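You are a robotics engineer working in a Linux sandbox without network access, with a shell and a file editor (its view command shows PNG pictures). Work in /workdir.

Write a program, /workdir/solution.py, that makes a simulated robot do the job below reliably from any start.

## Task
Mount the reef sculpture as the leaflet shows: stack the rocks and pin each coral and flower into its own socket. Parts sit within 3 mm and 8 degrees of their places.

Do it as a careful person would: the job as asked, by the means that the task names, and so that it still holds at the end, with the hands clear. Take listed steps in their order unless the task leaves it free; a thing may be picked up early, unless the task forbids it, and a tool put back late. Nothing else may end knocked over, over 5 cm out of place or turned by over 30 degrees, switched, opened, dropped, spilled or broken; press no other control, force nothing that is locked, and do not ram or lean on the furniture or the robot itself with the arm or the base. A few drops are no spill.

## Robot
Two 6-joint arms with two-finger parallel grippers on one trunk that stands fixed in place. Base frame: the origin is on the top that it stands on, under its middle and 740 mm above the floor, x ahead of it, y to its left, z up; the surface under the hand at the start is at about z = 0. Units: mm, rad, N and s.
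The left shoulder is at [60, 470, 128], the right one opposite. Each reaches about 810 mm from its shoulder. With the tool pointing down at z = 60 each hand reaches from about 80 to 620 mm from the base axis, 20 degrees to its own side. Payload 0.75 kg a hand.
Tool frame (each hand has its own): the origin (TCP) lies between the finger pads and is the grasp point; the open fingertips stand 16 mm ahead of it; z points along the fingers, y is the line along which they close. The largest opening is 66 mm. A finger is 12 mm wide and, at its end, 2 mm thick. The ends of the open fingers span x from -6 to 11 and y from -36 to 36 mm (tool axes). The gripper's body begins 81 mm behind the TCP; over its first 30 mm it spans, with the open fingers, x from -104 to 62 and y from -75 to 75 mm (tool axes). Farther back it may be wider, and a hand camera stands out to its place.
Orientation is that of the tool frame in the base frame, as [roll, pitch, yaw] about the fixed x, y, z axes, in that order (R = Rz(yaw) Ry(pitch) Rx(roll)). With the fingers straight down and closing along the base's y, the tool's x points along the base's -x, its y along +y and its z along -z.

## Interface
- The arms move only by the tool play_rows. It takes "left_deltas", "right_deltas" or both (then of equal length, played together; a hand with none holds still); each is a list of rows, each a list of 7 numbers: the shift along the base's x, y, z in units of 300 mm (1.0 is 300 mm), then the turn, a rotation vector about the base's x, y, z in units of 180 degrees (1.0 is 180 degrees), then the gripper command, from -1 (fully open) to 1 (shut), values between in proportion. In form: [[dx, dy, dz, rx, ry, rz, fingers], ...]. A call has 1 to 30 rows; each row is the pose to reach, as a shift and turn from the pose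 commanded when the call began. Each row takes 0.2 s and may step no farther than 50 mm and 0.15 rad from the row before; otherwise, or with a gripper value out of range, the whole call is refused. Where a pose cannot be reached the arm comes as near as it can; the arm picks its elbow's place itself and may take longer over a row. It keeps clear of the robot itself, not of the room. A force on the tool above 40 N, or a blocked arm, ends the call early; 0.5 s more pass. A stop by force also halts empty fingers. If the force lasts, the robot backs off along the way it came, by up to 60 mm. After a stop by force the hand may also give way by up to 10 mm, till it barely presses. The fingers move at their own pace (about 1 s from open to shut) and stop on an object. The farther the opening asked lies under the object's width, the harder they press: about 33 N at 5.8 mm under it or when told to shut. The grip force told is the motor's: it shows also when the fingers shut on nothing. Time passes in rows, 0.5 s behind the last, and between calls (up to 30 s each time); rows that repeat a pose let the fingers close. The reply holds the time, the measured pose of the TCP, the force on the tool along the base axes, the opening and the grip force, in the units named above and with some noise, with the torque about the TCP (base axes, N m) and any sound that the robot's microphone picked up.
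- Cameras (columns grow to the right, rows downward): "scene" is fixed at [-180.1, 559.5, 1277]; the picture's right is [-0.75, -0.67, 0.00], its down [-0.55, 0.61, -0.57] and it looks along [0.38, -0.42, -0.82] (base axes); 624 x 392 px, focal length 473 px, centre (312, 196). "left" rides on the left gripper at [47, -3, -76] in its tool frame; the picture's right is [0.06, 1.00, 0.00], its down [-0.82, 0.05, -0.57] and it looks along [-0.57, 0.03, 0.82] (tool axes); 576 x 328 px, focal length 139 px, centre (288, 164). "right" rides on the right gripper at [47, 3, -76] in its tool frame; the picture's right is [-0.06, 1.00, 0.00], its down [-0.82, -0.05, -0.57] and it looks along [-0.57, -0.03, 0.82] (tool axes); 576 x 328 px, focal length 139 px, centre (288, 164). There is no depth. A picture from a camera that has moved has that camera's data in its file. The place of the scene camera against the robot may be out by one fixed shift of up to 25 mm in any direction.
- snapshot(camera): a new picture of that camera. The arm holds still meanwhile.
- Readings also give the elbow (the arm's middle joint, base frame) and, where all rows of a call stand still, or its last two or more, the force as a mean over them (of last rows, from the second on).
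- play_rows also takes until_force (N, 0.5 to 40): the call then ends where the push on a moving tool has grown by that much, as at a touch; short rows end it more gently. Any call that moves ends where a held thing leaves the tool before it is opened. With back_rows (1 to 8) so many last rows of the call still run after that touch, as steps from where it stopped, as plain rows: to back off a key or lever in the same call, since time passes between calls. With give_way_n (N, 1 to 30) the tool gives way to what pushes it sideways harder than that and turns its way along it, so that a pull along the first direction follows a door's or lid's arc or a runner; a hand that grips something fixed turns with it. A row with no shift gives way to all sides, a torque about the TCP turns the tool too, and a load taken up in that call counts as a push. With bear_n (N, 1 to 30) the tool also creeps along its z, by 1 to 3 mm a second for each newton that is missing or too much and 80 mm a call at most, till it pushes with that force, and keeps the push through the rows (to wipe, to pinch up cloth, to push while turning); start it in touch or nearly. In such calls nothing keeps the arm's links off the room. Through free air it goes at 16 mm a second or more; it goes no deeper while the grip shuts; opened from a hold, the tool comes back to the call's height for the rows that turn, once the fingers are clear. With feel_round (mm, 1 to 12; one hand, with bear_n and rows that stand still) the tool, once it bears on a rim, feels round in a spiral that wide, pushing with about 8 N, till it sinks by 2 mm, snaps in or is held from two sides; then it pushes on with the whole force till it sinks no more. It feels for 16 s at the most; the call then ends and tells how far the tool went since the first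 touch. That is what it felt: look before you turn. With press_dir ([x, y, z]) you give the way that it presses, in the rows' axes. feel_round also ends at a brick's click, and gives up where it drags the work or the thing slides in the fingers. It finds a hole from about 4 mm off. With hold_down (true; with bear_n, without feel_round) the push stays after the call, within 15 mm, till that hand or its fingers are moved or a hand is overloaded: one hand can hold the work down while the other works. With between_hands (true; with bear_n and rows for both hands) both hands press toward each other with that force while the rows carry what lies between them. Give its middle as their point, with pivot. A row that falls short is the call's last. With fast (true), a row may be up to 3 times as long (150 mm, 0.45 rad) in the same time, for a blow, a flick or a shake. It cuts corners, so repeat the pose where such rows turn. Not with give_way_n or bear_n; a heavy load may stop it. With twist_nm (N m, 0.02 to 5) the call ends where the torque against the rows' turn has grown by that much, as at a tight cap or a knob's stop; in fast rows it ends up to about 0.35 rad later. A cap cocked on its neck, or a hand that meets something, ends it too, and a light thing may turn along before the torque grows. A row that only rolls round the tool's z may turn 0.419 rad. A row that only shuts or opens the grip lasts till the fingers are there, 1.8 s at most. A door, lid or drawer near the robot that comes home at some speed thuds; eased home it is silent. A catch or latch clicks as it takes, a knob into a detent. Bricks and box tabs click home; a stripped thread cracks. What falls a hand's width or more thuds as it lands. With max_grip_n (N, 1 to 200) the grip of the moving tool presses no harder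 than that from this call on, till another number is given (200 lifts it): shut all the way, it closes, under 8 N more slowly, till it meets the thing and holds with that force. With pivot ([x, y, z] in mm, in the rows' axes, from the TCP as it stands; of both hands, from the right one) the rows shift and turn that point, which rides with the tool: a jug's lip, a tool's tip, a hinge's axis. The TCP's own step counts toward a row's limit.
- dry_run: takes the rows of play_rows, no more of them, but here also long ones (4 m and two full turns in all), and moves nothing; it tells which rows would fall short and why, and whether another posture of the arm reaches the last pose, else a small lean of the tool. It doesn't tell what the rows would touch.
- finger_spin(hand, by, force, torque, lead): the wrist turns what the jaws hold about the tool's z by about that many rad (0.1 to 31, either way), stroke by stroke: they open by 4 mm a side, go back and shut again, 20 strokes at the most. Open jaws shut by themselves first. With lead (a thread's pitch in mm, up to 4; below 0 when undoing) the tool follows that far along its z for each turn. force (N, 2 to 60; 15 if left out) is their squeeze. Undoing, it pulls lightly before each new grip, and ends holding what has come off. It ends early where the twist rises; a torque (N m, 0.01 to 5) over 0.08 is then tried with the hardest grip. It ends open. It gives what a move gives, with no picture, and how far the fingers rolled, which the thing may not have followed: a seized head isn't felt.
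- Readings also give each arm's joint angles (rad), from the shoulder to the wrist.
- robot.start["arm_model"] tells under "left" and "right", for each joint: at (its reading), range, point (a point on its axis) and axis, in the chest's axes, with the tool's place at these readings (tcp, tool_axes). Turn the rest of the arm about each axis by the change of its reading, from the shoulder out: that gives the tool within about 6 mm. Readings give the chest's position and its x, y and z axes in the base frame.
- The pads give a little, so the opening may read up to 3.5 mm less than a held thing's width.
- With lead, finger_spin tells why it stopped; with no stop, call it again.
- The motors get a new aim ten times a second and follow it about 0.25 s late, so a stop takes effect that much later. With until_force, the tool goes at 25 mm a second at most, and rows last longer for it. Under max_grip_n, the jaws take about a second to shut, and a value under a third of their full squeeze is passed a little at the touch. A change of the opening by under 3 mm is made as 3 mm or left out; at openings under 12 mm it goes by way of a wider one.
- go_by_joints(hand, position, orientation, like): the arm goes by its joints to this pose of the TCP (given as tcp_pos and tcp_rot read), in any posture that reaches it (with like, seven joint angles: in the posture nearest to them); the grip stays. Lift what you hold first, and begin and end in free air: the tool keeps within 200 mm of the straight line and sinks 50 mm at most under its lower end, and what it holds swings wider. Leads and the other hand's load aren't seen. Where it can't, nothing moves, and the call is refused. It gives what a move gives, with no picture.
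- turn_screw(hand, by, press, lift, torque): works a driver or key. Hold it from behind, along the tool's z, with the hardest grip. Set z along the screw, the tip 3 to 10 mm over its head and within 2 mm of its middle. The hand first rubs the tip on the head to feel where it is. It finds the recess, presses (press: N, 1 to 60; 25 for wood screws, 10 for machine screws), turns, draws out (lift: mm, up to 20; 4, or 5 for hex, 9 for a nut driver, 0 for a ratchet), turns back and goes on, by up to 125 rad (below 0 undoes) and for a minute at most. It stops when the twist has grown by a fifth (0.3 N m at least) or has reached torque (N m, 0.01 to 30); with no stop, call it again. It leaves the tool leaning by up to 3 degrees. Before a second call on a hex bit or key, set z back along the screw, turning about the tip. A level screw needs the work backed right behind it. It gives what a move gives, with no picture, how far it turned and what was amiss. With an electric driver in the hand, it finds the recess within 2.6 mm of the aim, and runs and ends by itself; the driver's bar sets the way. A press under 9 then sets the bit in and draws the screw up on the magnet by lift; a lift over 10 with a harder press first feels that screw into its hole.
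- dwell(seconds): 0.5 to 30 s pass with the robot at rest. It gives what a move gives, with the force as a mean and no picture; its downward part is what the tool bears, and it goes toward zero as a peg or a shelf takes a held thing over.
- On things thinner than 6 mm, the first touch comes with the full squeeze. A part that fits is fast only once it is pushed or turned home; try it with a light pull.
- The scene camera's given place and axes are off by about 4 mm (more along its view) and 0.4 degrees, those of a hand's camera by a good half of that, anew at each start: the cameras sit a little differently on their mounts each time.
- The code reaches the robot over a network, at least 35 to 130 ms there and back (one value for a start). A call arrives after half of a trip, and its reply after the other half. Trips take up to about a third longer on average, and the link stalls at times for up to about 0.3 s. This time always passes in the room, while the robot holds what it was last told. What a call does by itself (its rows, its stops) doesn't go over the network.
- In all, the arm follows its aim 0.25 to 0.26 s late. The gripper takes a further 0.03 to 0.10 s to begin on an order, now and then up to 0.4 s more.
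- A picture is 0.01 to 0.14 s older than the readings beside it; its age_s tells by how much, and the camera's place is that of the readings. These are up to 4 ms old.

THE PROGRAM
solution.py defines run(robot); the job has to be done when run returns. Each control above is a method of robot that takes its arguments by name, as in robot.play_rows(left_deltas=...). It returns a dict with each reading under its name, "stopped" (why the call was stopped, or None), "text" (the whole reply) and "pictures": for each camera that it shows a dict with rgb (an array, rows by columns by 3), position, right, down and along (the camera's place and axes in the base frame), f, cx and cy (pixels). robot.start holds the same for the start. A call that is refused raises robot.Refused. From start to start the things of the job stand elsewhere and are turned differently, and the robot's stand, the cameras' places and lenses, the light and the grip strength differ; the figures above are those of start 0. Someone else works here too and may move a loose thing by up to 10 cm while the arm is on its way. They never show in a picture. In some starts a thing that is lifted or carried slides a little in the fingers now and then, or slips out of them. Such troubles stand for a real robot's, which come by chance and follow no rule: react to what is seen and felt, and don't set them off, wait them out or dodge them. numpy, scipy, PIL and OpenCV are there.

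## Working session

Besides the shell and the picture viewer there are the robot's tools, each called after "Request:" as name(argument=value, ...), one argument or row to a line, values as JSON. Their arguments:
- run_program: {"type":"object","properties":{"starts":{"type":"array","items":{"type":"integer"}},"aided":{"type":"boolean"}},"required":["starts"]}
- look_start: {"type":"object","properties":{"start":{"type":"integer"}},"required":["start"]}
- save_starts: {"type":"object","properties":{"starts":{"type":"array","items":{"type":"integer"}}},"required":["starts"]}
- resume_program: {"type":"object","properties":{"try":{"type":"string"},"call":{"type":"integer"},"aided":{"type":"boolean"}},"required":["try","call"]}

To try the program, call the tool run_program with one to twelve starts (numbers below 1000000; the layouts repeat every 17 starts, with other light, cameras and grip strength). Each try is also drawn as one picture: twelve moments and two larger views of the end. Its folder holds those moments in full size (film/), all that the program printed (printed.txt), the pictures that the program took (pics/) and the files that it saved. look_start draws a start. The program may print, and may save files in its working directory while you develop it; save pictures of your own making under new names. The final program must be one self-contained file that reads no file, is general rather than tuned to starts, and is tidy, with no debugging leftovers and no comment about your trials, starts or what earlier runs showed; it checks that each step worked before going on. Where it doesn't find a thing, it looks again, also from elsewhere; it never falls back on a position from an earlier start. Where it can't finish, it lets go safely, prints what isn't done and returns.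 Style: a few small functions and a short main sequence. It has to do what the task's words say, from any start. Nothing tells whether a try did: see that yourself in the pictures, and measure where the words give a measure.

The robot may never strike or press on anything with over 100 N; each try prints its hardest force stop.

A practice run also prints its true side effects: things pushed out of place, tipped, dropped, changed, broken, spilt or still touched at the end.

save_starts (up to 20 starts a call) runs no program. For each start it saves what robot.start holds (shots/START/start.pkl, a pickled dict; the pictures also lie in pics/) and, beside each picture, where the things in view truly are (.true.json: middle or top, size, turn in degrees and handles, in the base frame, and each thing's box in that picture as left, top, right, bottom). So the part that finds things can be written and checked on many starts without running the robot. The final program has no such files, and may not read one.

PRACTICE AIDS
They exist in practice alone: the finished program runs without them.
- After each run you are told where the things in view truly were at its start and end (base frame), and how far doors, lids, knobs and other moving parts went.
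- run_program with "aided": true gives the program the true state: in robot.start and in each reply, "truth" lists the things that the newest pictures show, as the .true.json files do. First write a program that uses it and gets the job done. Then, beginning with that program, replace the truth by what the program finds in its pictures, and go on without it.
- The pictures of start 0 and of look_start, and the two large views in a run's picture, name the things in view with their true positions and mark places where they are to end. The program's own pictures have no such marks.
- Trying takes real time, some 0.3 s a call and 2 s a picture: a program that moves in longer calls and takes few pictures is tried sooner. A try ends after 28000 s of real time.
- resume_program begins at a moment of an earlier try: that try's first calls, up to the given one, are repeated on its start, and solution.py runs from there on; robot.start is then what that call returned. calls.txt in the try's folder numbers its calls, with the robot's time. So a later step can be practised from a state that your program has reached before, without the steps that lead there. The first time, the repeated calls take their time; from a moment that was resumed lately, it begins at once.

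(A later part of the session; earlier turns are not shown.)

```bash
cd /workdir && cat src/35_rock.py src/40_part.py
```

```text
# ---------------------------------------------------------------- finding rocks by their socket rings

def mirrored(*corners):
    return np.array(sorted({(x * a, y * b, 0.0) for x, y in corners for a in (1, -1) for b in (1, -1)}))


class Rock(Thing):
    """Its pose is that of the middle of its top."""
    turns = [0.0]

    def holds(self):
        return [self.hold(yaw * DEG, pitch * DEG, self.grip) for yaw in range(0, 360, 15) for pitch in (10, 20, 30, 38)]

    def solids(self):
        return [Solid(self.place, self.axes, self.half, self.height, min(self.half))]

    def middle(self):
        return self.place

    def refit(self, scene, views, spread):
        """Refines its pose; tells whether it is there."""
        return fit_rings(views, self, spread) >= min(2, len(self.sockets))


class Base(Rock):
    name, half, height = "base", (104, 126), BASE_TOP - PLATE_TOP
    sockets = mirrored((0, 111), (52.9, 90), (85.6, 34.3))
    label = np.array([-99, -110, -height])

    def solids(self):
        return super().solids() + [Solid(self.at(-self.height * UP), self.axes, (113, 137), PLATE_TOP),
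                                   Solid(self.at(12 * UP), self.axes, (6, 40), 12, 6)]


class MiddleRock(Rock):
    """Gripped by the dowel on its top; sits on the two pins of the base."""
    name, half, height, width, grip, entry = "middle rock", (62, 78), MIDDLE_HEIGHT, 24, 13.5, 12.0
    sockets = mirrored((0, 64.1), (43.8, 35.8))

    def solids(self):
        return super().solids() + [column(self.at(18 * UP), self.axes, 11, 18)]


class PeakRock(Rock):
    name, half, height, width, grip, entry = "peak rock", (27, 27), 37.0, 54, -13.0, 18.0
    sockets = np.zeros((1, 3))


def in_range(view, plane, reach):
    """The slices of a level grid that lie within this reach of a camera."""
    return tuple(slice(*np.searchsorted(line, [at - reach, at + reach]))
                 for line, at in ((plane[:, 0, 0], view.eye[0]), (plane[0, :, 1], view.eye[1])))


def ring_likeness(views, plane):
    """How much each point of a level grid looks like the middle of a dark-centred ring."""
    step = norm(plane[1, 0] - plane[0, 0])
    x, y, _ = grid(0, step * round(9 / step), step).T
    radius = np.hypot(x, y)
    inner = ramp(radius, 6.4, 5.6) + 1.5 * ramp(radius, 3.4, 2.6)
    around = [ramp(radius, 6.6, 7.2) * ramp(radius, 9.0, 8.4) * side for side in
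              (x >= abs(y), -x >= abs(y), y >= abs(x), -y >= abs(x))]
    total, weights = np.zeros(plane.shape[:2]), np.zeros(plane.shape[:2])
    for view in views:
        near = in_range(view, plane, 240)
        distance = norm(plane[near] - view.eye, axis=2)
        weight = ramp((view.eye[2] - plane[0, 0, 2]) / distance, 0.35, 0.7) * ramp(distance, 330, 130)
        if weight.any():
            colours, seen = view.sample(plane[near])
            blue = np.log(colours[..., 2] + np.float32(25))
            middle, *rim = (cv2.filter2D(blue, -1, k / k.sum()) for k in (inner, *around))
            weight *= cv2.erode(seen.astype(np.uint8), np.ones(radius.shape))
            total[near] += weight * np.clip(np.min(rim, 0) - middle, -0.1, 0.8)
            weights[near] += weight
    return total / (weights + 0.02)


def ring_near(views, guess, reach=4.0):
    """The middle of the ring near this point, or None."""
    plane = grid(guess, reach + 9, 0.5)
    score = ring_likeness(views, plane)[18:-18, 18:-18]
    i, j = np.unravel_index(score.argmax(), score.shape)
    if score[i, j] < 0.12 or min(i, j) == 0 or max(i, j) == len(score) - 1:
        return None
    weight = np.maximum(score - 0.7 * score[i, j], 0)
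    return np.tensordot(weight, plane[18:-18, 18:-18], 2) / weight.sum()


def overhead(views, plane, measure):
    """The mean of a measure of colour at each point of a level grid, over the pictures from above it."""
    total, count = np.zeros(plane.shape[:2]), np.zeros(plane.shape[:2])
    for view in views:
        reach = 1.5 * (view.eye[2] - plane[0, 0, 2])
        near = in_range(view, plane, reach)
        if plane[near].size:
            colours, seen = view.sample(plane[near])
            seen &= norm(plane[near][..., :2] - view.eye[:2], axis=2) < reach
            total[near] += seen * measure(colours, view.arm.grey)
            count[near] += seen
    return total / np.maximum(count, 1)


def best_layout(score, plane, marks, yaws, signs=None):
    """Mean score, place and axes where this layout of marks lies best on a map."""
    step = norm(plane[1, 0] - plane[0, 0])
    signs = np.ones(len(marks)) if signs is None else signs
    rim = int(norm(marks, axis=1).max() / step) + 2
    score = np.pad(np.float32(score), rim)
    best = (-1.0, None, None)
    for yaw in yaws:
        steps = np.rint(marks @ rot_z(yaw).T / step).astype(int)
        mean = sum(score[rim + i:i - rim, rim + j:j - rim] * float(s) for (i, j, _), s in zip(steps, signs)) / len(steps)
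        i, j = np.unravel_index(mean.argmax(), mean.shape)
        if mean[i, j] > best[0]:
            best = mean[i, j], plane[i, j], rot_z(yaw)
    return best


def fit_rings(views, rock, spread):
    """Refines a rock's pose, given the spread of its shift and turn.  Returns how many rings agree."""
    reach = max(4.0, np.round(2.5 * spread[:3, :3].max()))
    seen = [(k, view.eye, ring_near([view], rock.at(s), reach)) for view in views for k, s in enumerate(rock.sockets)]
    seen = [(k, eye, unit(ring - eye)) for k, eye, ring in seen if ring is not None]
    if not seen:
        return 0
    which, eyes, rays = map(np.array, zip(*seen))

    def pose(x):
        shift, turn = (spread @ x).reshape(2, 3)
        return rock.place + shift, turned(turn) @ rock.axes

    def misfit(x):
        place, axes = pose(x)
        return np.cross(place + rock.sockets[which] @ axes.T - eyes, rays).ravel()

    x = adjust(lambda x: misfit(x) / 0.3, 6, start=adjust(lambda x: misfit(x) / 2, 6, 3))
    agreeing = len(set(which[norm(misfit(x).reshape(-1, 3), axis=1) < 1.2]))
    rock.place, rock.axes = pose(x)
    return agreeing


def table_map(height, step):
    return grid([360, 0, height], (400, 620), step)


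def find_rock(views, rock, floors, spots=(), taken=()):
    """Searches the table for a rock on one of these floors.  A part that stands in a socket counts as its ring."""
    found = []
    for floor in floors:
        plane = table_map(floor + rock.height, 1.0)
        score = cv2.dilate(np.clip(ring_likeness(views, plane), 0, 0.3), np.ones((3, 3)))[::2, ::2]
        plane = plane[::2, ::2]
        if len(rock.sockets) == 1:
            stone = overhead(views, plane, lambda rgb, grey: tinted(rgb, grey, "white"))
            score *= ramp(cv2.blur(stone, (17, 17)), 0.2, 0.6)
        for _, place, _ in spots:
            if 5 < place[2] - plane[0, 0, 2] < 30:
                score = np.maximum(score, 0.25 * ramp(norm(plane[..., :2] - place[:2], axis=2), 10, 0))
        for ring in taken:
            score[norm(plane - ring, axis=2) < 24] = 0
        yaws = np.arange(-90, 90, 1.0) * DEG if len(rock.sockets) > 1 else [0.0]
        found.append(best_layout(cv2.GaussianBlur(score, (0, 0), 0.6), plane, rock.sockets, yaws))
        if found[-1][0] > 0.26:
            break
    score, place, axes = max(found, key=lambda f: f[0])
    if score < 0.12:
        raise Trouble(f"the {rock.name} is not in sight")
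    rock.pose = place, axes
    fit_rings(views, rock, np.diag([2, 2, 1, 0.004, 0.004, 0.02]))
    note(rock.name, [round(float(f[0]), 2) for f in found], rock.place, turn_of(rock.axes) / DEG)  #D


# ---------------------------------------------------------------- finding the pose of a part by its outline

PIN = 13.0
COLLAR = np.array([[PIN, 7.5], [21.0, 7.5]])
# Height, where the wide part of the head begins, its width, where it is gripped and the tilts at which it can lie.
SIZES = {"rose": (34, 22, 32, 31, (58, 90)), "dahlia": (38, 22, 32, 32, (58, 90)), "coral": (41, 32, 32, 37.5, (66,)),
         "frill": (39, 30, 32, 36, (64,)), "sponge": (50, 35, 32, 44, (68, 90)), "lily": (38, 22, 36, 31, (54, 90))}
# The look of a head: how ragged its edge and how dense it is, then height and radius of three circles around it.
HEADS = {"rose": (2.4, 0.9, 22, 7.8, 25.8, 15, 29.1, 12.2), "dahlia": (2.7, 1, 22, 8.1, 25.5, 13.2, 34.1, 9.1),
         "coral": (5.5, 0.9, 22, 6.3, 30.4, 10.5, 34.2, 10.2), "frill": (2.6, 1, 23.8, 6.9, 31, 15.7, 36.5, 10.8),
         "sponge": (3.5, 1, 22.5, 9.3, 35.3, 15.4, 42.2, 12), "lily": (6.3, 0.8, 22.6, 6.2, 29.8, 10.4, 37.2, 14.7)}
PATCH = grid(0, 33, 1.2)[..., :2]


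class Part(Thing):
    """A coral or flower; its pose is that of the tip of its pin, with z towards its head."""
    turns = np.arange(0, 360, 10) * DEG
    entry = PIN

    def __init__(self, kind, place, axes):
        self.name, self.place, self.axes = kind, place, axes
        self.height, self.neck, self.width, self.grip, self.rest_tilts = SIZES[kind]

    def holds(self):
        return ([self.hold(0, pitch * DEG, self.grip) for pitch in (-30, -15, 0, 12, 21, 30, 36, 42, 50, 60, 70, 80, 90, 100)]
                + [self.hold(0, pitch * DEG, self.height - 13) for pitch in (140, 150)])

    def solids(self):
        return [column(self.at(self.height * UP), self.axes, self.width / 2, self.height - self.neck),
                column(self.at(self.neck * UP), self.axes, 8.5, self.neck - PIN),
                column(self.at(PIN * UP), self.axes, 3, PIN)]

    def middle(self):
        return self.at((self.height + 17) / 2 * UP)

    def refit(self, scene, views, spread):
        """Refines its pose; tells whether it is there."""
        outlines, before = scene.outlines(views, self), self.pose
        agreement = fit_outlines(outlines, self, spread, (4, 4)) if outlines else 0.0
        note("      fit", self.name, agreement, within(before, self.pose)[0], turn_of(within(before, self.pose)[1]) / DEG)  #D
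        return agreement > 0.4


class Outline:
    """The tint and brass around a part in one picture, and what the part should look like there."""

    def __init__(self, view, part, ground, others, rocks):
        self.eye, self.range, self.ground = view.eye, norm(part.middle() - view.eye), ground
        self.ragged, self.dense, self.head = *HEADS[part.name][:2], np.reshape(HEADS[part.name][2:], (3, 2))
        centre = part.at(0.55 * part.height * UP)
        along = unit(centre - view.eye)
        across = unit(np.cross(along, part.axes[:, 2] + [1e-3, 0, 0]))
        self.frame, self.depth = np.column_stack([across, np.cross(along, across), along]), norm(centre - view.eye)
        self.blur = 0.5 + self.range / 160
        colours, seen = view.sample(centre + PATCH @ self.frame[:, :2].T)
        seen &= self.beside(others) > 0
        tint, plain = tinted(colours, view.arm.grey, TINTS[part.name]), self.beside([])
        if part.name == "lily":    # as pale as the rocks; before them, and between the fingers, only its pin tells
            tint, plain = standing_out(colours, view.arm.grey), self.beside(rocks)
            if view.arm.held is part:
                seen, plain = seen & (self.beside([column(part.at(14 * UP), part.axes, 8, 18)]) == 0), 0 * plain
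        self.shown = np.maximum(tint * plain, brassy(colours, view.arm.grey))[seen]
        self.plain, self.reach = plain[seen], np.float32(AROUND @ PATCH[seen].T)

    def beside(self, solids):
        """Which pixels these solids leave free."""
        free = np.ones(PATCH.shape[:2], np.uint8)
        for solid in solids:
            local = (solid.rim() - self.eye) @ self.frame
            at = (local[:, :2] / np.maximum(local[:, 2:], 10) * self.depth - PATCH[0, 0]) / 1.2
            cv2.fillConvexPoly(free, cv2.convexHull(at[:, ::-1].astype(np.int32)), 0)
        return free

    def cover(self, tip, axis, circles, blur):
        local = (tip + circles[:, :1] * axis - self.eye) @ self.frame
        spans = circles[:, 1:] * np.sqrt(np.maximum(1 - (AROUND @ (axis @ self.frame[:, :2])) ** 2, 1e-4))
        bounds = ((local[:, :2] @ AROUND.T + spans) * self.depth / local[:, 2:]).max(0)
        return 0.5 - 0.5 * np.tanh((self.reach - np.float32(bounds)[:, None]).max(0) * (1.5 / blur))

    def drawn(self, tip, axis):
        body = np.maximum(self.cover(tip, axis, COLLAR, self.blur),
                          self.dense * self.cover(tip, axis, self.head, np.hypot(self.blur, self.ragged)))
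        bare = max(self.ground - tip[2], 0)
        if bare > PIN - 2:
            return body * self.plain
        pin = self.cover(tip, axis, np.array([[bare, 1.2], [bare + 2, 2.9], [PIN, 2.9]]), self.blur)
        return body * self.plain + 0.8 * pin * (1 - body)

    def trust(self, tip, axis):
        """The collar and pin have a plain shape; a head's edge counts for less."""
        head = self.cover(tip, axis, self.head[1:] + [0, self.ragged + 2], 2.0)
        return (2.0 - head * (2.0 - min(2.4 / self.ragged, 1.0))) / self.blur


def fit_outlines(outlines, part, spread, rounds=(3, 3)):
    """Refines a part's pose, given the spread of its shift and turn.  Returns the share of its outline that agrees."""
    lever = (part.neck + part.height) / 2
    pivot, axes = part.at(lever * UP), part.axes

    def pose(x):
        now = turned(spread[3:, 3:] @ x[3:]) @ axes
        return pivot + spread[:3, :3] @ x[:3] - now[:, 2] * lever, now

    def misfit(x):
        tip, now = pose(x)
        return np.concatenate([o.drawn(tip, now[:, 2]) - o.shown for o in outlines]) * trust

    x = np.zeros(6)
    trust = np.concatenate([np.full(len(o.shown), 1.0 / o.blur) for o in outlines])
    for count in rounds:
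        x = adjust(misfit, 6, count, x)
        part.pose = pose(x)
        trust = np.concatenate([o.trust(part.place, part.axes[:, 2]) for o in outlines])
    drawn = np.concatenate([o.drawn(part.place, part.axes[:, 2]) / o.blur for o in outlines])
    shown = np.concatenate([o.shown / o.blur for o in outlines])
    return drawn @ shown / (drawn @ drawn + shown @ shown - drawn @ shown + 1e-6)


def outlines_of(views, part, fixed, rocks, parts):
    """The part's outlines in those of the pictures that have it in plain sight, nearest first."""
    found, ground = [], ground_under(fixed, part.middle())
    for view in sorted(views, key=lambda v: norm(v.eye - part.middle())):
        sight_line = np.linspace(part.at(19 * UP), view.eye, 40)[1:]
        if view.sample(grid(part.middle(), 8, 4))[1].all() and all(s.gap(sight_line).min() > 0 for s in fixed):
            hiding = [o.solids()[0] for o in parts if o is not part and norm(o.place - part.place) < 150 and (
                TINTS[o.name] in (TINTS[part.name], "yellow") or norm(o.middle() - view.eye) < norm(part.middle() - view.eye))]
            outline = Outline(view, part, ground, hiding, rocks)
            found += [outline] if outline.shown.size > 120 else []
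        if len(found) == 5 or (len(found) >= 3 and found[-1].range > 260):
            break
    return found


def is_covered(views, socket):
    """Whether close pictures from the side show neither a socket's ring nor a pin that stands out of it."""
    bare = []
    for view in views:
        colours, seen = view.sample(grid(socket + 3 * UP, 18, 1.2))
        if seen[8:-8, 8:-8].all() and norm(view.eye - socket) < 200 and unit(view.eye - socket)[2] < 0.8:
            brass = brassy(colours, view.arm.grey)[11:-11, 11:-11].mean()
            bare.append(brass > 0.15 or ring_near([view], socket) is not None)
            note("      covered", brass, bare[-1])  #D
    return sum(bare) < len(bare) / 2


def resting_poses(part, middle, ground):
    """The ways in which a part can rest with its middle about here."""
    ways = [(0.0, 0.0, ground - PIN)] * int(ground > 5) + [(0.0, 0.0, ground), (0.0, np.pi, ground + part.height)]
    for yaw, tilt in product(range(0, 360, 30), part.rest_tilts):
        ways.append((yaw * DEG, tilt * DEG, ground + (part.width / 2 if tilt == 90 else 2.5)))
    for yaw, tilt, height in ways:
        axes = rot_z(yaw) @ rot_y(tilt)
        tip = middle - axes[:, 2] * (part.height + 17) / 2
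        if abs(tip[2] - height) < 12:
            yield np.r_[tip[:2], height], axes


def at_rest(thing, shift):
    """The spread of a resting thing's pose.  A part that lies may also turn on the table."""
    turn = 0.02 if isinstance(thing, Rock) else 0.25 * (abs(thing.axes[2, 2]) < 0.9)
    return np.diag([shift, shift, 0.3, 0.003, 0.003, turn])


def identify(outlines, part, ground):
    """Finds how a part rests, from a rough idea of its middle.  Returns the share of tint that agrees."""
    def tried(pose, rounds):
        part.pose = pose
        return fit_outlines(outlines, part, at_rest(part, 5), rounds), part.pose

    def best(trials, count):
        return sorted(trials, key=lambda t: -t[0])[:count]

    poses = list(resting_poses(part, part.middle(), ground))
    if not poses or not outlines:
        return 0.0
    rough = best([tried(pose, (1,)) for pose in poses], 6)
    trials = best([tried(pose, (2, 3)) for _, pose in rough], 6)
    note("   ", part.name, [(round(a, 2), round(np.arccos(p[1][2, 2]) / DEG)) for a, p in trials[:4]]) if outlines[0].range < 150 else 0  #D
    agreement, part.pose = trials[0]
    return agreement
```

```bash
cd /workdir && cat src/45_leaflet.py src/50_scene.py src/60_plan.py
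```

```text
# ---------------------------------------------------------------- the boards and the leaflet

BOARD_HALF = np.array([159.0, 120.0])


def find_boards(views, furniture):
    """The two boards that hold the kit: rectangles darker and redder than the table."""
    def board_tint(rgb, grey):
        red, blue, light = chroma(rgb, grey)
        return np.clip(0.75 * red + 0.66 * blue - 0.1 * light, -0.06, 0.14)

    plane = table_map(BOARD_TOP, 2.0)
    score = cv2.blur(overhead(views, plane, board_tint), (3, 3))
    score = np.minimum(score - np.percentile(score, 30), 0.08)
    for solid in furniture:
        score[solid.gap(plane) < 30] = 0
    edge = np.array([(s, t) for t in np.linspace(-0.9, 0.9, 13) for s in (-1, 1)])
    edge = np.vstack([edge, edge[:, ::-1]])
    marks = np.vstack([np.c_[edge * BOARD_HALF + np.trunc(edge) * out, 0 * edge[:, 0]] for out in (-4, -12, 4, 12)])
    boards = []
    for _ in range(2):
        contrast, place, axes = best_layout(score, plane, marks, np.arange(-6, 6.1, 0.5) * DEG,
                                            np.repeat([1, 1, -1, -1], len(edge)))
        note("board", contrast, place, heading(axes[:, 0]) / DEG)  #D
        if contrast < 0.008:
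            raise Trouble("a board is not in sight")
        boards.append(Solid(place, axes, BOARD_HALF, BOARD_TOP))
        score[boards[-1].gap(plane - UP) < 0] = 0
    return boards


def disc_kind(rgb, grey):
    """The kind of part that a disc of the leaflet stands for."""
    red, blue, _ = (np.median(c) for c in chroma(rgb, grey))
    if np.hypot(red, blue) < 0.12:
        return "lily"
    hues = {"rose": 25, "coral": -5, "dahlia": -78, "frill": -145, "sponge": 135}
    return max(hues, key=lambda kind: np.cos(hues[kind] * DEG - np.arctan2(blue, red)))


def read_leaflet(views, spots, marks):
    """The room that the leaflet takes up, and the kind of part that its plan shows at each of these marks."""
    discs = np.array([place for kind, place, _ in spots if place[2] > 70 and kind != "lily"])
    if len(discs) < 8:
        raise Trouble("the leaflet is not in sight")
    centre = np.median(discs, 0)
    x, y, z = (discs - centre).T
    shift, skew, lean = adjust(lambda p: (x - 30 * p[0] - p[1] * y - p[2] * z) / 3, 3, 10)
    normal = unit(np.array([-1, skew, lean]))
    left = unit(np.cross(normal, UP))
    axes = np.column_stack([np.cross(left, normal), left, normal])
    sheet = grid(0, (170, 280), 2.0) @ axes.T + centre + [30 * shift, 0, 0]
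    pictures = [(view, *view.sample(sheet)) for view in views if unit(view.eye - centre) @ normal > 0.6]
    colourful = sum(seen * ramp(np.hypot(*chroma(rgb, view.arm.grey)[:2]), 0.1, 0.3) for view, rgb, seen in pictures)
    colourful = cv2.blur(colourful / np.maximum(sum(seen for _, _, seen in pictures), 1), (9, 9))
    signs = np.where(marks.any(1), 1, -1)
    between = (marks[:, None] + marks)[np.triu(abs(norm(marks[:, None] - marks, axis=2) - 66) < 8)] / 2
    _, centre, _ = best_layout(colourful, sheet, np.vstack([marks, between]), [0.0], np.r_[signs, [-1] * len(between)])
    kinds = []
    for mark in marks:
        disc = (np.c_[AROUND, 0 * AROUND[:, 0]][None] * 13 + mark) @ axes.T + centre
        shown = sorted(((norm(v.eye - disc[0, 0]), v, *v.sample(disc)) for v, _, _ in pictures), key=lambda s: s[0])
        votes = [disc_kind(rgb, view.arm.grey) for _, view, rgb, seen in shown if seen.all()][:5]
        if not votes:
            raise Trouble("a part of the leaflet is not in sight")
        kinds.append(max(votes, key=votes.count))
        note(mark[:2], votes) if len(set(votes)) > 1 else None  #D
    note("leaflet", centre, normal, "".join(k[0] for k in kinds))  #D
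    middle = centre - 70 * left
    return [Solid(middle + 3 * axes[:, 0] + 2 * normal, axes, (155, 214), 170)], kinds


# ---------------------------------------------------------------- what is where

# Places to look from: x, distance from the middle, z, and the tool's yaw towards the middle and pitch.
LOOKOUTS = [
    (180, 200, 170, 30, -20), (180, 160, 170, 0, -20), (140, 200, 170, -30, -20), (260, 240, 170, -90, -20),
    (330, 450, 170, -70, 30), (400, 330, 170, -45, 35), (280, 0, 200, 20, 40), (300, 60, 190, 10, 12),
    (430, 230, 190, 20, 30), (340, 120, 180, 70, 25), (380, 40, 190, 100, 15), (380, 150, 190, 110, 35),
    (270, 330, 170, 130, 15), (220, 360, 170, 150, -20), (220, 480, 170, 120, -20), (220, 480, 170, 90, -20),
    (460, 440, 170, 90, -20), (460, 440, 170, 120, -20), (540, 360, 170, 150, -20), (580, 440, 170, 90, -20),
    (620, 400, 200, 30, 20), (620, 400, 200, 0, 20), (540, 400, 170, -60, -20), (470, 430, 200, -10, 28)]


class Seat:
    """Where a thing of one kind belongs on a rock."""

    def __init__(self, name, rock, point):
        self.name, self.rock, self.point = name, rock, point
        self.thing = self.chosen = None    # what sits in it, and what was last taken for it
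        self.misses = self.lays = 0

    @property
    def pose(self):
        return self.rock.at(self.point), self.rock.axes


class Scene:
    def __init__(self, robot):
        self.arms = [Arm(robot, side) for side in ("left", "right")]
        self.rocks = self.base, self.middle, self.peak = Base(), MiddleRock(), PeakRock()
        self.seats = [Seat(top.name, below, top.height * UP) for below, top in zip(self.rocks, self.rocks[1:])]
        self.parts, self.boards, self.leaflet = [], [], []
        self.surveys = 0
        self.fresh = False    # whether the table was surveyed since a thing was last taken
        self.furniture = [Solid([340, 0, TABLE_TOP], np.eye(3), (900, 900), 200), column(1300 * UP, np.eye(3), 50, 1300)]
        self.furniture += self.feet()

    def feet(self):
        return [column(np.r_[(arm.shoulder + arm.errors[6:9])[:2], z], np.eye(3), r, z)
                for arm in self.arms for r, z in ((108, 22), (72, 170))]

    def things(self):
        held = [arm.held for arm in self.arms]
        return [t for t in [*self.rocks, *self.parts] if t.place is not None and t not in held]

    def solids(self, *without):
        return self.furniture + self.boards + self.leaflet + [s for t in self.things() if t not in without for s in t.solids()]

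    def outlines(self, views, part):
        rocks = [t.solids()[0] for t in self.things() if isinstance(t, Rock)]
        parts = [t for t in self.things() if isinstance(t, Part)]
        return outlines_of(views, part, self.furniture[:1] + self.boards + self.leaflet + rocks, rocks, parts)

    def identify(self, views, part):
        ground = ground_under(self.solids(*self.parts), part.middle())
        return identify(self.outlines(views, part), part, ground)

    def move_with(self, rock, before):
        """What is mounted on a rock follows it from the pose that it had."""
        for seat in self.seats:
            if seat.rock is rock and seat.thing:
                was = seat.thing.pose
                seat.thing.pose = beyond(rock.pose, within(before, was))
                self.move_with(seat.thing, was)

    def learn_kit(self, views):
        """Finds what stays as it is: the arms' errors, the cameras' colours, the boards and the plan."""
        calibrate(self.arms, views)
        np.save("cal.npy", [arm.errors for arm in self.arms])  #D
        self.furniture[2:] = self.feet()
        find_rock(views, self.base, [PLATE_TOP])
        for arm in self.arms:
            samples = [v.sample(grid(self.base.place, 25, 5)) for v in views if v.arm is arm]
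            arm.grey = np.median(np.vstack([rgb[seen] for rgb, seen in samples]), 0)
        self.boards = find_boards(views, self.furniture[1:])
        sockets = [(rock, socket) for rock in self.rocks for socket in rock.sockets]
        self.leaflet, kinds = read_leaflet(views, coloured_spots(views), np.array([s for _, s in sockets]))
        self.seats[2:] = [Seat(kind, rock, socket - PIN * UP) for kind, (rock, socket) in zip(kinds, sockets)]

    def locate_base(self, views, spots):
        before = self.base.pose
        find_rock(views, self.base, [PLATE_TOP], spots)
        gold = [overhead(views, grid(self.base.at(self.base.label * [s, s, 1]), 9, 3),
                         lambda rgb, grey: tinted(rgb, grey, "yellow")).mean() for s in (1, -1)]
        if gold[1] > gold[0] + 0.05:
            self.base.axes = self.base.axes @ rot_z(np.pi)
        self.move_with(self.base, before)

    def locate_rocks(self, views):
        for k, rock in enumerate(self.rocks):
            if k and not rock.mounted:
                floors = [BOARD_TOP, TABLE_TOP] + [below.place[2] for below in self.rocks[:k]]
                find_rock(views, rock, floors, taken=[below.at(s) for below in self.rocks[:k] for s in below.sockets])

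    def locate_parts(self, views, spots):
        self.parts = [t for t in self.parts if t.mounted or t not in self.things()]
        fixed, found = self.solids(*self.parts), []
        for kind, place, votes in sorted(spots, key=lambda s: -s[2]):
            height = place[2] - ground_under(fixed, place + 10 * UP)
            if (-3 < height < 45 and norm(place - self.base.at(self.base.label)) > 12
                    and all(s.gap(place) > 6 for s in self.leaflet + self.furniture[1:])
                    and all(norm(t.middle() - place) > 20 for t in self.things() if isinstance(t, Part))):
                found.append(Part(kind, place - Part(kind, np.zeros(3), np.eye(3)).middle(), np.eye(3)))
                self.parts.append(found[-1])
        agreement = {part: self.identify(views, part) for part in found}
        for part in sorted(found, key=agreement.get):
            wanted = sum(seat.name == part.name for seat in self.seats)
            note(part.name, part.place, round(np.arccos(part.axes[2, 2]) / DEG), round(heading(part.axes[:, 2]) / DEG), agreement[part])  #D
            if agreement[part] < 0.2 or sum(t.name == part.name for t in self.parts) > wanted:
                note("   dropped")  #D
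                self.parts.remove(part)

    def locate(self, views):
        """Finds everything anew; while a hand is full, only the base."""
        if not self.leaflet:
            self.learn_kit(views)
        spots = coloured_spots(views)
        self.locate_base(views, spots)
        if not any(arm.held for arm in self.arms):
            self.locate_rocks(views)
            self.locate_parts(views, spots)


# ---------------------------------------------------------------- keeping clear

# Balls that fill the hand, in the tool frame: x, y, z and radius.  Finger balls are for a shut gripper.
FINGER_BALLS = np.array([(1 + x * (5.5 + 0.34 * d), side * y, 16 - d, 0.03 * d) for d in (0, 5, 10, 16, 23, 32, 46, 65)
                         for x in (-1, 0, 1) for y in (0.01 + 0.07 * d, 2 + 0.41 * d) for side in (-1, 1)])
BODY_BALLS = np.array([(x, y, -84, 16) for x in (-7, 7) for y in range(-66, 67, 22)] + [
    (52, 0, -82, 15), (30, 0, -85, 10), (-85, -10, -116, 30), (-85, 10, -116, 30), (-50, 0, -125, 18),
    (0, 0, -120, 34), (0, 0, -160, 48), (0, 0, -200, 50)])
ENOUGH = 7.0


def hand_balls(opening):
    return np.vstack([FINGER_BALLS + np.sign(FINGER_BALLS) * [0, opening / 2, 0, 0], BODY_BALLS])


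def balls_of(arm):
    """The hand as it is, with what it carries."""
    balls = hand_balls(max(arm.width, arm.opening))
    for solid in arm.held.moved(arm.hold).solids() if arm.held else []:
        balls = np.vstack([balls, np.pad(solid.rim(), [(0, 0), (0, 1)])])
    return balls


def hidden(solids, point, eyes, margin):
    """Whether the solids that do not bear a point hide it from each of these eyes."""
    lines = np.linspace(point, eyes, 50)[1:]
    return np.any([(solid.gap(lines) < margin).any(0) for solid in solids if solid.gap(point) > margin + 1], 0)


def clearance(arm, stations, balls, solids, enough=ENOUGH):
    """The least gap between the solids and the hand or forearm, at each of these readings."""
    points = []
    for q in stations:
        place, axes = arm.pose(q)
        forearm = (rot_z(q[0] + arm.errors[0]) @ rot_y(q[1] + q[2]))[:, 2]
        points.append(place + np.vstack([balls[:, :3] @ axes.T, -HAND * axes[:, 2] - np.outer([60, 120, 180, 240], forearm)]))
    points, radii = np.array(points), np.r_[balls[:, 3], 45, 45, 45, 45]
    gaps = np.full(len(points), enough)
    for solid in solids:
        near = solid.gap(points[:, 0]) < 430
        if near.any():
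            gaps[near] = np.minimum(gaps[near], (solid.gap(points[near]) - radii).min(1))
    return gaps


def strain(q):
    """How awkward a posture is, on the scale of a clearance."""
    ends = 3 * ramp(q[2], 0.85, 0.55) + 5 * ramp(q[2], 0.62, 0.4) + 5 * ramp(np.minimum(q - LOWEST, HIGHEST - q).min(), 0.1, 0)
    cramped = 2 * ramp(q[4], 0.5, 0.25) + (6 * ramp(legroom(q), 16, -3) if q[2] > 2.2 else 0)
    return ends + cramped + 0.6 * abs(q[3]) + 0.25 * abs(q[5]) - 0.4 * q[2]


def rate(arm, poses, balls, solids, rise=35.0):
    """How good each pose of the tool is, to be come to from above."""
    scores = np.full(len(poses), -np.inf)
    stations = {k: arm.joints(*pose) for k, pose in enumerate(poses) if pose[1][2, 2] < -0.3}
    stations = {k: q for k, q in stations.items() if allowed(q) and allowed(arm.joints(poses[k][0] + rise * UP, poses[k][1]))}
    if stations:
        for (k, q), gap in zip(stations.items(), clearance(arm, stations.values(), balls, solids)):
            if gap > 0.3:
                scores[k] = gap - max(3 - gap, 0) - strain(q) - 15 * abs(poses[k][1][2, 1]) - 4 * arm.has_failed(q)
    return scores


def raised(arm, q, rise, pull=0.0):
    """Readings that have the tool higher up and pulled in, and nearer still where the arm is too short."""
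    place, axes = arm.pose(q)
    high = arm.joints(place + rise * UP - pull * rot_z(q[0])[:, 0], axes)
    stretch = max(BEND + 0.35 - high[2], 0)
    return np.clip(high + [0, -stretch / 2, stretch, 0, 0, 0], LOWEST + 0.01, HIGHEST - 0.01)


def route(scene, arm, goal):
    """Readings that lead to the goal over everything on the table."""
    balls, solids = balls_of(arm), scene.solids()

    def room(*stations):
        points = [np.linspace(a, b, int(max(norm(arm.pose(a)[0] - arm.pose(b)[0]), 250 * abs(a - b).max()) / 12) + 2)
                  for a, b in zip(stations, stations[1:])]
        points = np.vstack(points)
        feet = min(legroom(q) if q[2] > 2.2 else 20 for q in points)
        return min(clearance(arm, points, balls, solids, 20.0).min(), feet + 10)

    def ways_out(q):
        ways = [[raised(arm, q, rise)] for rise in (20, 60, 100, 150, 210)]
        ways += [[raised(arm, q, rise), raised(arm, q, rise + 60, pull)] for rise in (60, 150) for pull in (140, -90)]
        least = min(room(q, q), 6) - 3
        return [way for way in ways if room(q, *way) >= least] or ways[:3]

    if room(arm.q, goal) >= 18:
        return [goal]
    hub = arm.joints([290, 250 * arm.sign, 280], tool(-0.7 * arm.sign, 0))
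    pairs = sorted(product(enumerate(ways_out(arm.q)), enumerate(ways_out(goal))), key=lambda p: p[0][0] + p[1][0])
    best = -np.inf, None
    for via, ((_, out), (_, back)) in product(([], [hub]), pairs):
        best = max(best, (room(out[-1], *via, back[-1]), out + via + back[::-1] + [goal]), key=lambda way: way[0])
        if best[0] >= 18:
            break
    if best[0] > 1:
        return best[1]
    raise Trouble(f"the {arm.side} arm finds no free way")


# ---------------------------------------------------------------- choosing grips

OPEN_BY, RELEASE_BY = 14.0, 9.0    # how much wider than a thing the fingers are before and after they hold it


def best_of(scores, choices):
    k = int(np.argmax(scores))
    return scores[k], choices[k]


def plan_pick(scene, arm, thing, hold, pose):
    """Score and pose (turned about its axis, if it is round) in which to take a thing."""
    turns = [(pose[0], pose[1] @ rot_z(turn)) for turn in thing.turns]
    balls = hand_balls(min(thing.width + OPEN_BY, WIDE))
    return best_of(rate(arm, [holder(p, hold) for p in turns], balls, scene.solids(thing)), turns)


def plan_seat(scene, arm, thing, hold, seat):
    """Score, turn about the seat's axis and the height above the seat at which to let go."""
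    place, axes = seat.pose
    lean = np.degrees(np.arctan2(-hold[1][0, 2], -hold[1][2, 2]))
    part = isinstance(thing, Part)
    if part and not -35 < lean < 66:
        return -np.inf, None
    ways = list(product(thing.turns, (0.0, 3.0, 6.0) if part else (0.0,)))
    poses = [holder((place + short * UP, axes @ rot_z(turn)), hold) for turn, short in ways]
    scores = rate(arm, poses, hand_balls(min(thing.width + RELEASE_BY, WIDE)), scene.solids(thing), 45.0)
    return best_of(scores - [0.5 * short for _, short in ways] - 0.06 * abs(lean - 38) * part, ways)


def laid(part, spot, yaw, tilt):
    """The pose of a part that touches the table at this tilt, its neck over a spot."""
    axes = rot_z(yaw * DEG) @ rot_y(tilt * DEG)
    lowest = min(solid.rim()[:, 2].min() for solid in Part(part.name, np.zeros(3), axes).solids())
    return np.r_[(spot - part.neck * axes[:, 2])[:2], TABLE_TOP - lowest], axes


def resting_places(scene, part, seat):
    """Scores, spots and headings on the table from which a part can go straight into its seat."""
    solids = scene.solids(part)
    spots = grid([260, 0, 12], (160, 500), 20).reshape(-1, 3)
    room = np.min([solid.gap(spots) for solid in solids[1:]], 0)
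    chosen = []
    for spot in sorted(spots[room > 45], key=lambda spot: abs(spot[1]) + 0.3 * abs(spot[0] - 150)):
        if len(chosen) < 9 and all(norm(spot - other) > 55 for other in chosen):
            chosen.append(spot)
    rests = list(product(chosen, range(0, 360, 20)))
    grips = [(plan_seat(scene, arm, part, hold, seat)[0], arm, hold) for arm in scene.arms for hold in part.holds()[3:10]]
    scores = np.full(len(rests), np.inf)
    for tilt in part.rest_tilts:
        poses, best = [laid(part, *rest, tilt) for rest in rests], np.full(len(rests), -np.inf)
        for onward, arm, hold in grips:
            if onward > -np.inf:
                taking = rate(arm, [holder(pose, hold) for pose in poses], hand_balls(part.width + OPEN_BY), solids)
                best = np.maximum(best, np.minimum(onward, taking))
        scores = np.minimum(scores, best if tilt == part.rest_tilts[0] else np.maximum(best, scores - 4))
    return [(scores[k], rests[k]) for k in np.argsort(-scores)[:60] if scores[k] > -np.inf]


def plan_lay(scene, arm, part, hold, rests):
    """Score and pose in which to let go of a part."""
    if not rests:
        return -np.inf, None
    ways = list(product(rests, (part.rest_tilts[0], 80, 100)))
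    poses = [laid(part, *rest, tilt) for (_, rest), tilt in ways]
    onward = [score - 0.03 * (tilt - part.rest_tilts[0]) for (score, _), tilt in ways]
    laying = rate(arm, [holder(pose, hold) for pose in poses], hand_balls(part.width + OPEN_BY), scene.solids(part))
    return best_of(np.minimum(laying, onward) + 0.2 * np.maximum(laying, onward) - 1, poses)


def plan_grip(scene, thing, seat):
    """The arm, hold and pose in which to take a thing: for its seat, or else for laying it down better."""
    picks = [(*plan_pick(scene, arm, thing, hold, thing.pose), arm, hold) for arm in scene.arms for hold in thing.holds()]
    picks = [pick for pick in picks if pick[0] > -np.inf]
    if not picks:
        raise Trouble(f"the {thing.name} cannot be gripped where it is")
    onward = [plan_seat(scene, arm, thing, hold, seat)[0] for _, _, arm, hold in picks]
    if isinstance(thing, Part) and max(min(a, pick[0]) for a, pick in zip(onward, picks)) < 3:
        rests = resting_places(scene, thing, seat)
        onward = [max(a, plan_lay(scene, arm, thing, hold, rests)[0] - 2 - 2 * seat.lays)
                  for a, (_, _, arm, hold) in zip(onward, picks)]
    score, (_, pose, arm, hold) = best_of([min(a, pick[0]) + 0.3 * max(a, pick[0]) for a, pick in zip(onward, picks)], picks)
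    note("grip", thing.name, arm.side, "score", score, "pick", _, "hold", np.degrees(np.arctan2(-hold[1][0, 2], -hold[1][2, 2])))  #D
    if score == -np.inf:
        raise Trouble(f"no grip brings the {thing.name} to its place")
    return arm, hold, pose


def plan_looks(scene, arm, thing, count):
    """Readings for close pictures of a thing from sides that differ."""
    point = thing.middle()
    poses = [(point - axes @ [28, 0, depth], axes) for depth in (55, 85) for yaw in range(0, 360, 20)
             for axes in [tool(yaw * DEG, pitch * DEG) for pitch in (-35, -10, 15, 40, 60)]]
    stations = [q for q in (arm.joints(*pose) for pose in poses) if allowed(q) and not arm.has_failed(q)]
    if not stations:
        return []
    stations = np.array(stations)[clearance(arm, stations, hand_balls(WIDE), scene.solids(), 20.0) > 15]
    eyes = np.array([beyond(arm.pose(q), arm.lens())[0] for q in stations]).reshape(-1, 3)
    plain = ~hidden(scene.solids(thing), point, eyes, 2)
    stations, eyes = stations[plain], eyes[plain]
    sides = unit(eyes - point)
    merit = -0.07 * np.array([strain(q) for q in stations]) - norm(eyes - point, axis=1) / 400
    merit -= 0.4 * sides[:, 2] * isinstance(thing, Part)
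    chosen, apart, last = [], np.full(len(stations), 0.9), arm.q
    while len(chosen) < count and len(stations) and apart.max() > 0.25:
        k = np.argmax(np.where(apart > 0.25, merit + apart - 0.12 * abs(stations - last).max(1), -np.inf))
        apart = np.minimum(apart, norm(sides - sides[k], axis=1))
        chosen.append(last := stations[k])
    return chosen
```

```bash
cd /workdir && cat traj.py; cat fric2.py; cat fric3.py; cat show.sh seg.sh; ls runs | tail -30; nproc; free -g
```

```text
from off import *
d,lo,hi=sys.argv[1],int(sys.argv[2]),int(sys.argv[3])
S=scene_at(d,lo);c0=max(k for k in scenes(d) if k<=lo);f=open(f'runs/{d}/log.pkl','rb')
for k in range(hi+1):
    n,kw,r=pickle.load(f)
    if k<=c0: continue
    for a in S.arms:
        rows=kw.get(a.side+'_deltas')
        if 'left_tcp_pos' in r: a.read(r)
        if n=='go_by_joints' and kw['hand']==a.side and 'refused' not in r: a.aim=inverse(np.array(kw['position'])-a.shoulder,Rotation.from_euler('xyz',kw['orientation']).as_matrix())
        if rows and 'refused' not in r:
            p,ax=forward(a.aim);R=np.array(rows[-1]);a.aim=inverse(p+R[:3]*300,turned(R[3:6]*np.pi)@ax)
            if k>=lo: print(k,len(rows),'tcp',np.round(a.pose()[0],1),'aim-tcp',np.round(forward(a.aim)[0]-forward(a.q)[0],1),'dq',np.round((a.aim-droop(a.q)-a.q)*1000).astype(int),'F',r[a.side+'_ft_force'],a.width,r['stopped'] or '')
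    if k>=lo and n!='play_rows': print(k,n)
from off import *
import glob
R=[]
for ri,d in enumerate(sys.argv[1:]):
    f=open(f'runs/{d}/log.pkl','rb');r0=Stub();r0.start=pics(pickle.load(f)[2]);arms=[Arm(r0,h) for h in ('left','right')];k=0
    while True:
        try: n,kw,r=pickle.load(f);k+=1
        except Exception: break
        if 'refused' in r or 'left_tcp_pos' not in r: continue
        for ai,a in enumerate(arms):
            rows=kw.get(a.side+'_deltas');q0,aim0=a.q,a.aim;a.read(r)
            if n=='go_by_joints' and kw['hand']==a.side: a.aim=inverse(np.array(kw['position'])-a.shoulder,Rotation.from_euler('xyz',kw['orientation']).as_matrix())
            if rows:
                p,ax=forward(a.aim);W=np.array(rows[-1]);a.aim=inverse(p+W[:3]*300,turned(W[3:6]*np.pi)@ax)
                W=np.array(rows[max(len(rows)-3,0)]);prev=inverse(p+W[:3]*300,turned(W[3:6]*np.pi)@ax)
                if not r['stopped'] and 'out of reach' not in r['text']:
                    R.append(np.r_[ri,ai,k,len(rows),a.width,q0,a.q,aim0,a.aim,prev,r['time']])
np.save('v/fric.npy',R);print(len(R))
from off import *
R=np.load('v/fric.npy');run,arm,k,n,w=R[:,:5].T;q0,q,aim0,aim,prev=[R[:,5+6*i:11+6*i] for i in range(5)]
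small=(abs(q-q0).max(1)<0.15)&(n>=2)
dq=(aim-q)*1000;mv=(q-q0)*1000
def loads(q):
    p,ax=forward(q);W=rot_z(-q[0]);p=W@p;ax=W@ax;el=UPPER*np.sin(q[1]+BEND);wr=p[0]-HAND*ax[0,2];hand=p[0]-110*ax[0,2]
    return el,wr,hand,ax[0,2],ax[1,2]
Ld=np.array([loads(x) for x in q]);np.save('v/loads.npy',Ld)
for j,x in ((0,Ld[:,2]),(1,Ld[:,2]),(2,Ld[:,2]-Ld[:,0]),(2,Ld[:,2]),(3,q[:,3]),(4,Ld[:,3]),(5,Ld[:,2])):
    print('joint',j);e=np.percentile(x[small],np.linspace(0,100,7))
    for s in (1,-1):
        o=[]
        for a,b in zip(e,e[1:]):
            m=small&(s*mv[:,j]>3)&(x>=a)&(x<=b);v=dq[m,j];o.append(f'{(a+b)/2:6.1f}:{np.median(v):6.1f}±{(np.percentile(v,84)-np.percentile(v,16))/2:4.1f}')
        print('  ',s,*o)
#!/bin/bash
grep -v '^\[[0-9]* [0-9]*s\] \(rose\|coral\|dahlia\|frill\|sponge\|lily\|board\|leaflet\|base\|middle rock\|peak rock\) ' runs/$1/out.txt | sed 's/np.float64(\([^)]*\))/\1/g; s/ [0-9]*s\]/]/; s/  */ /g' | cut -c1-170
#!/bin/bash
./show.sh $1 | awk -F'[][]' -v a=$2 -v b=$3 '$2+0>=a && $2+0<=b' | grep -v "${4:- fit }"
002_start0
003_start0
003_start3
004_start3
005_start3
006_start0
006_start14
006_start15
006_start2
006_start7
006_start9
007_start3
008_start3
009_start3
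010_start3
011_start4
011_start7
012_start3
013_start3
014_start1
014_start2
014_start4
014_start7
015_start3
016_start0
016_start14
016_start15
016_start2
016_start4
016_start9
2
               total        used        free      shared  buff/cache   available
Mem:               3           0           2           0           1           3
Swap:              0           0           0
```

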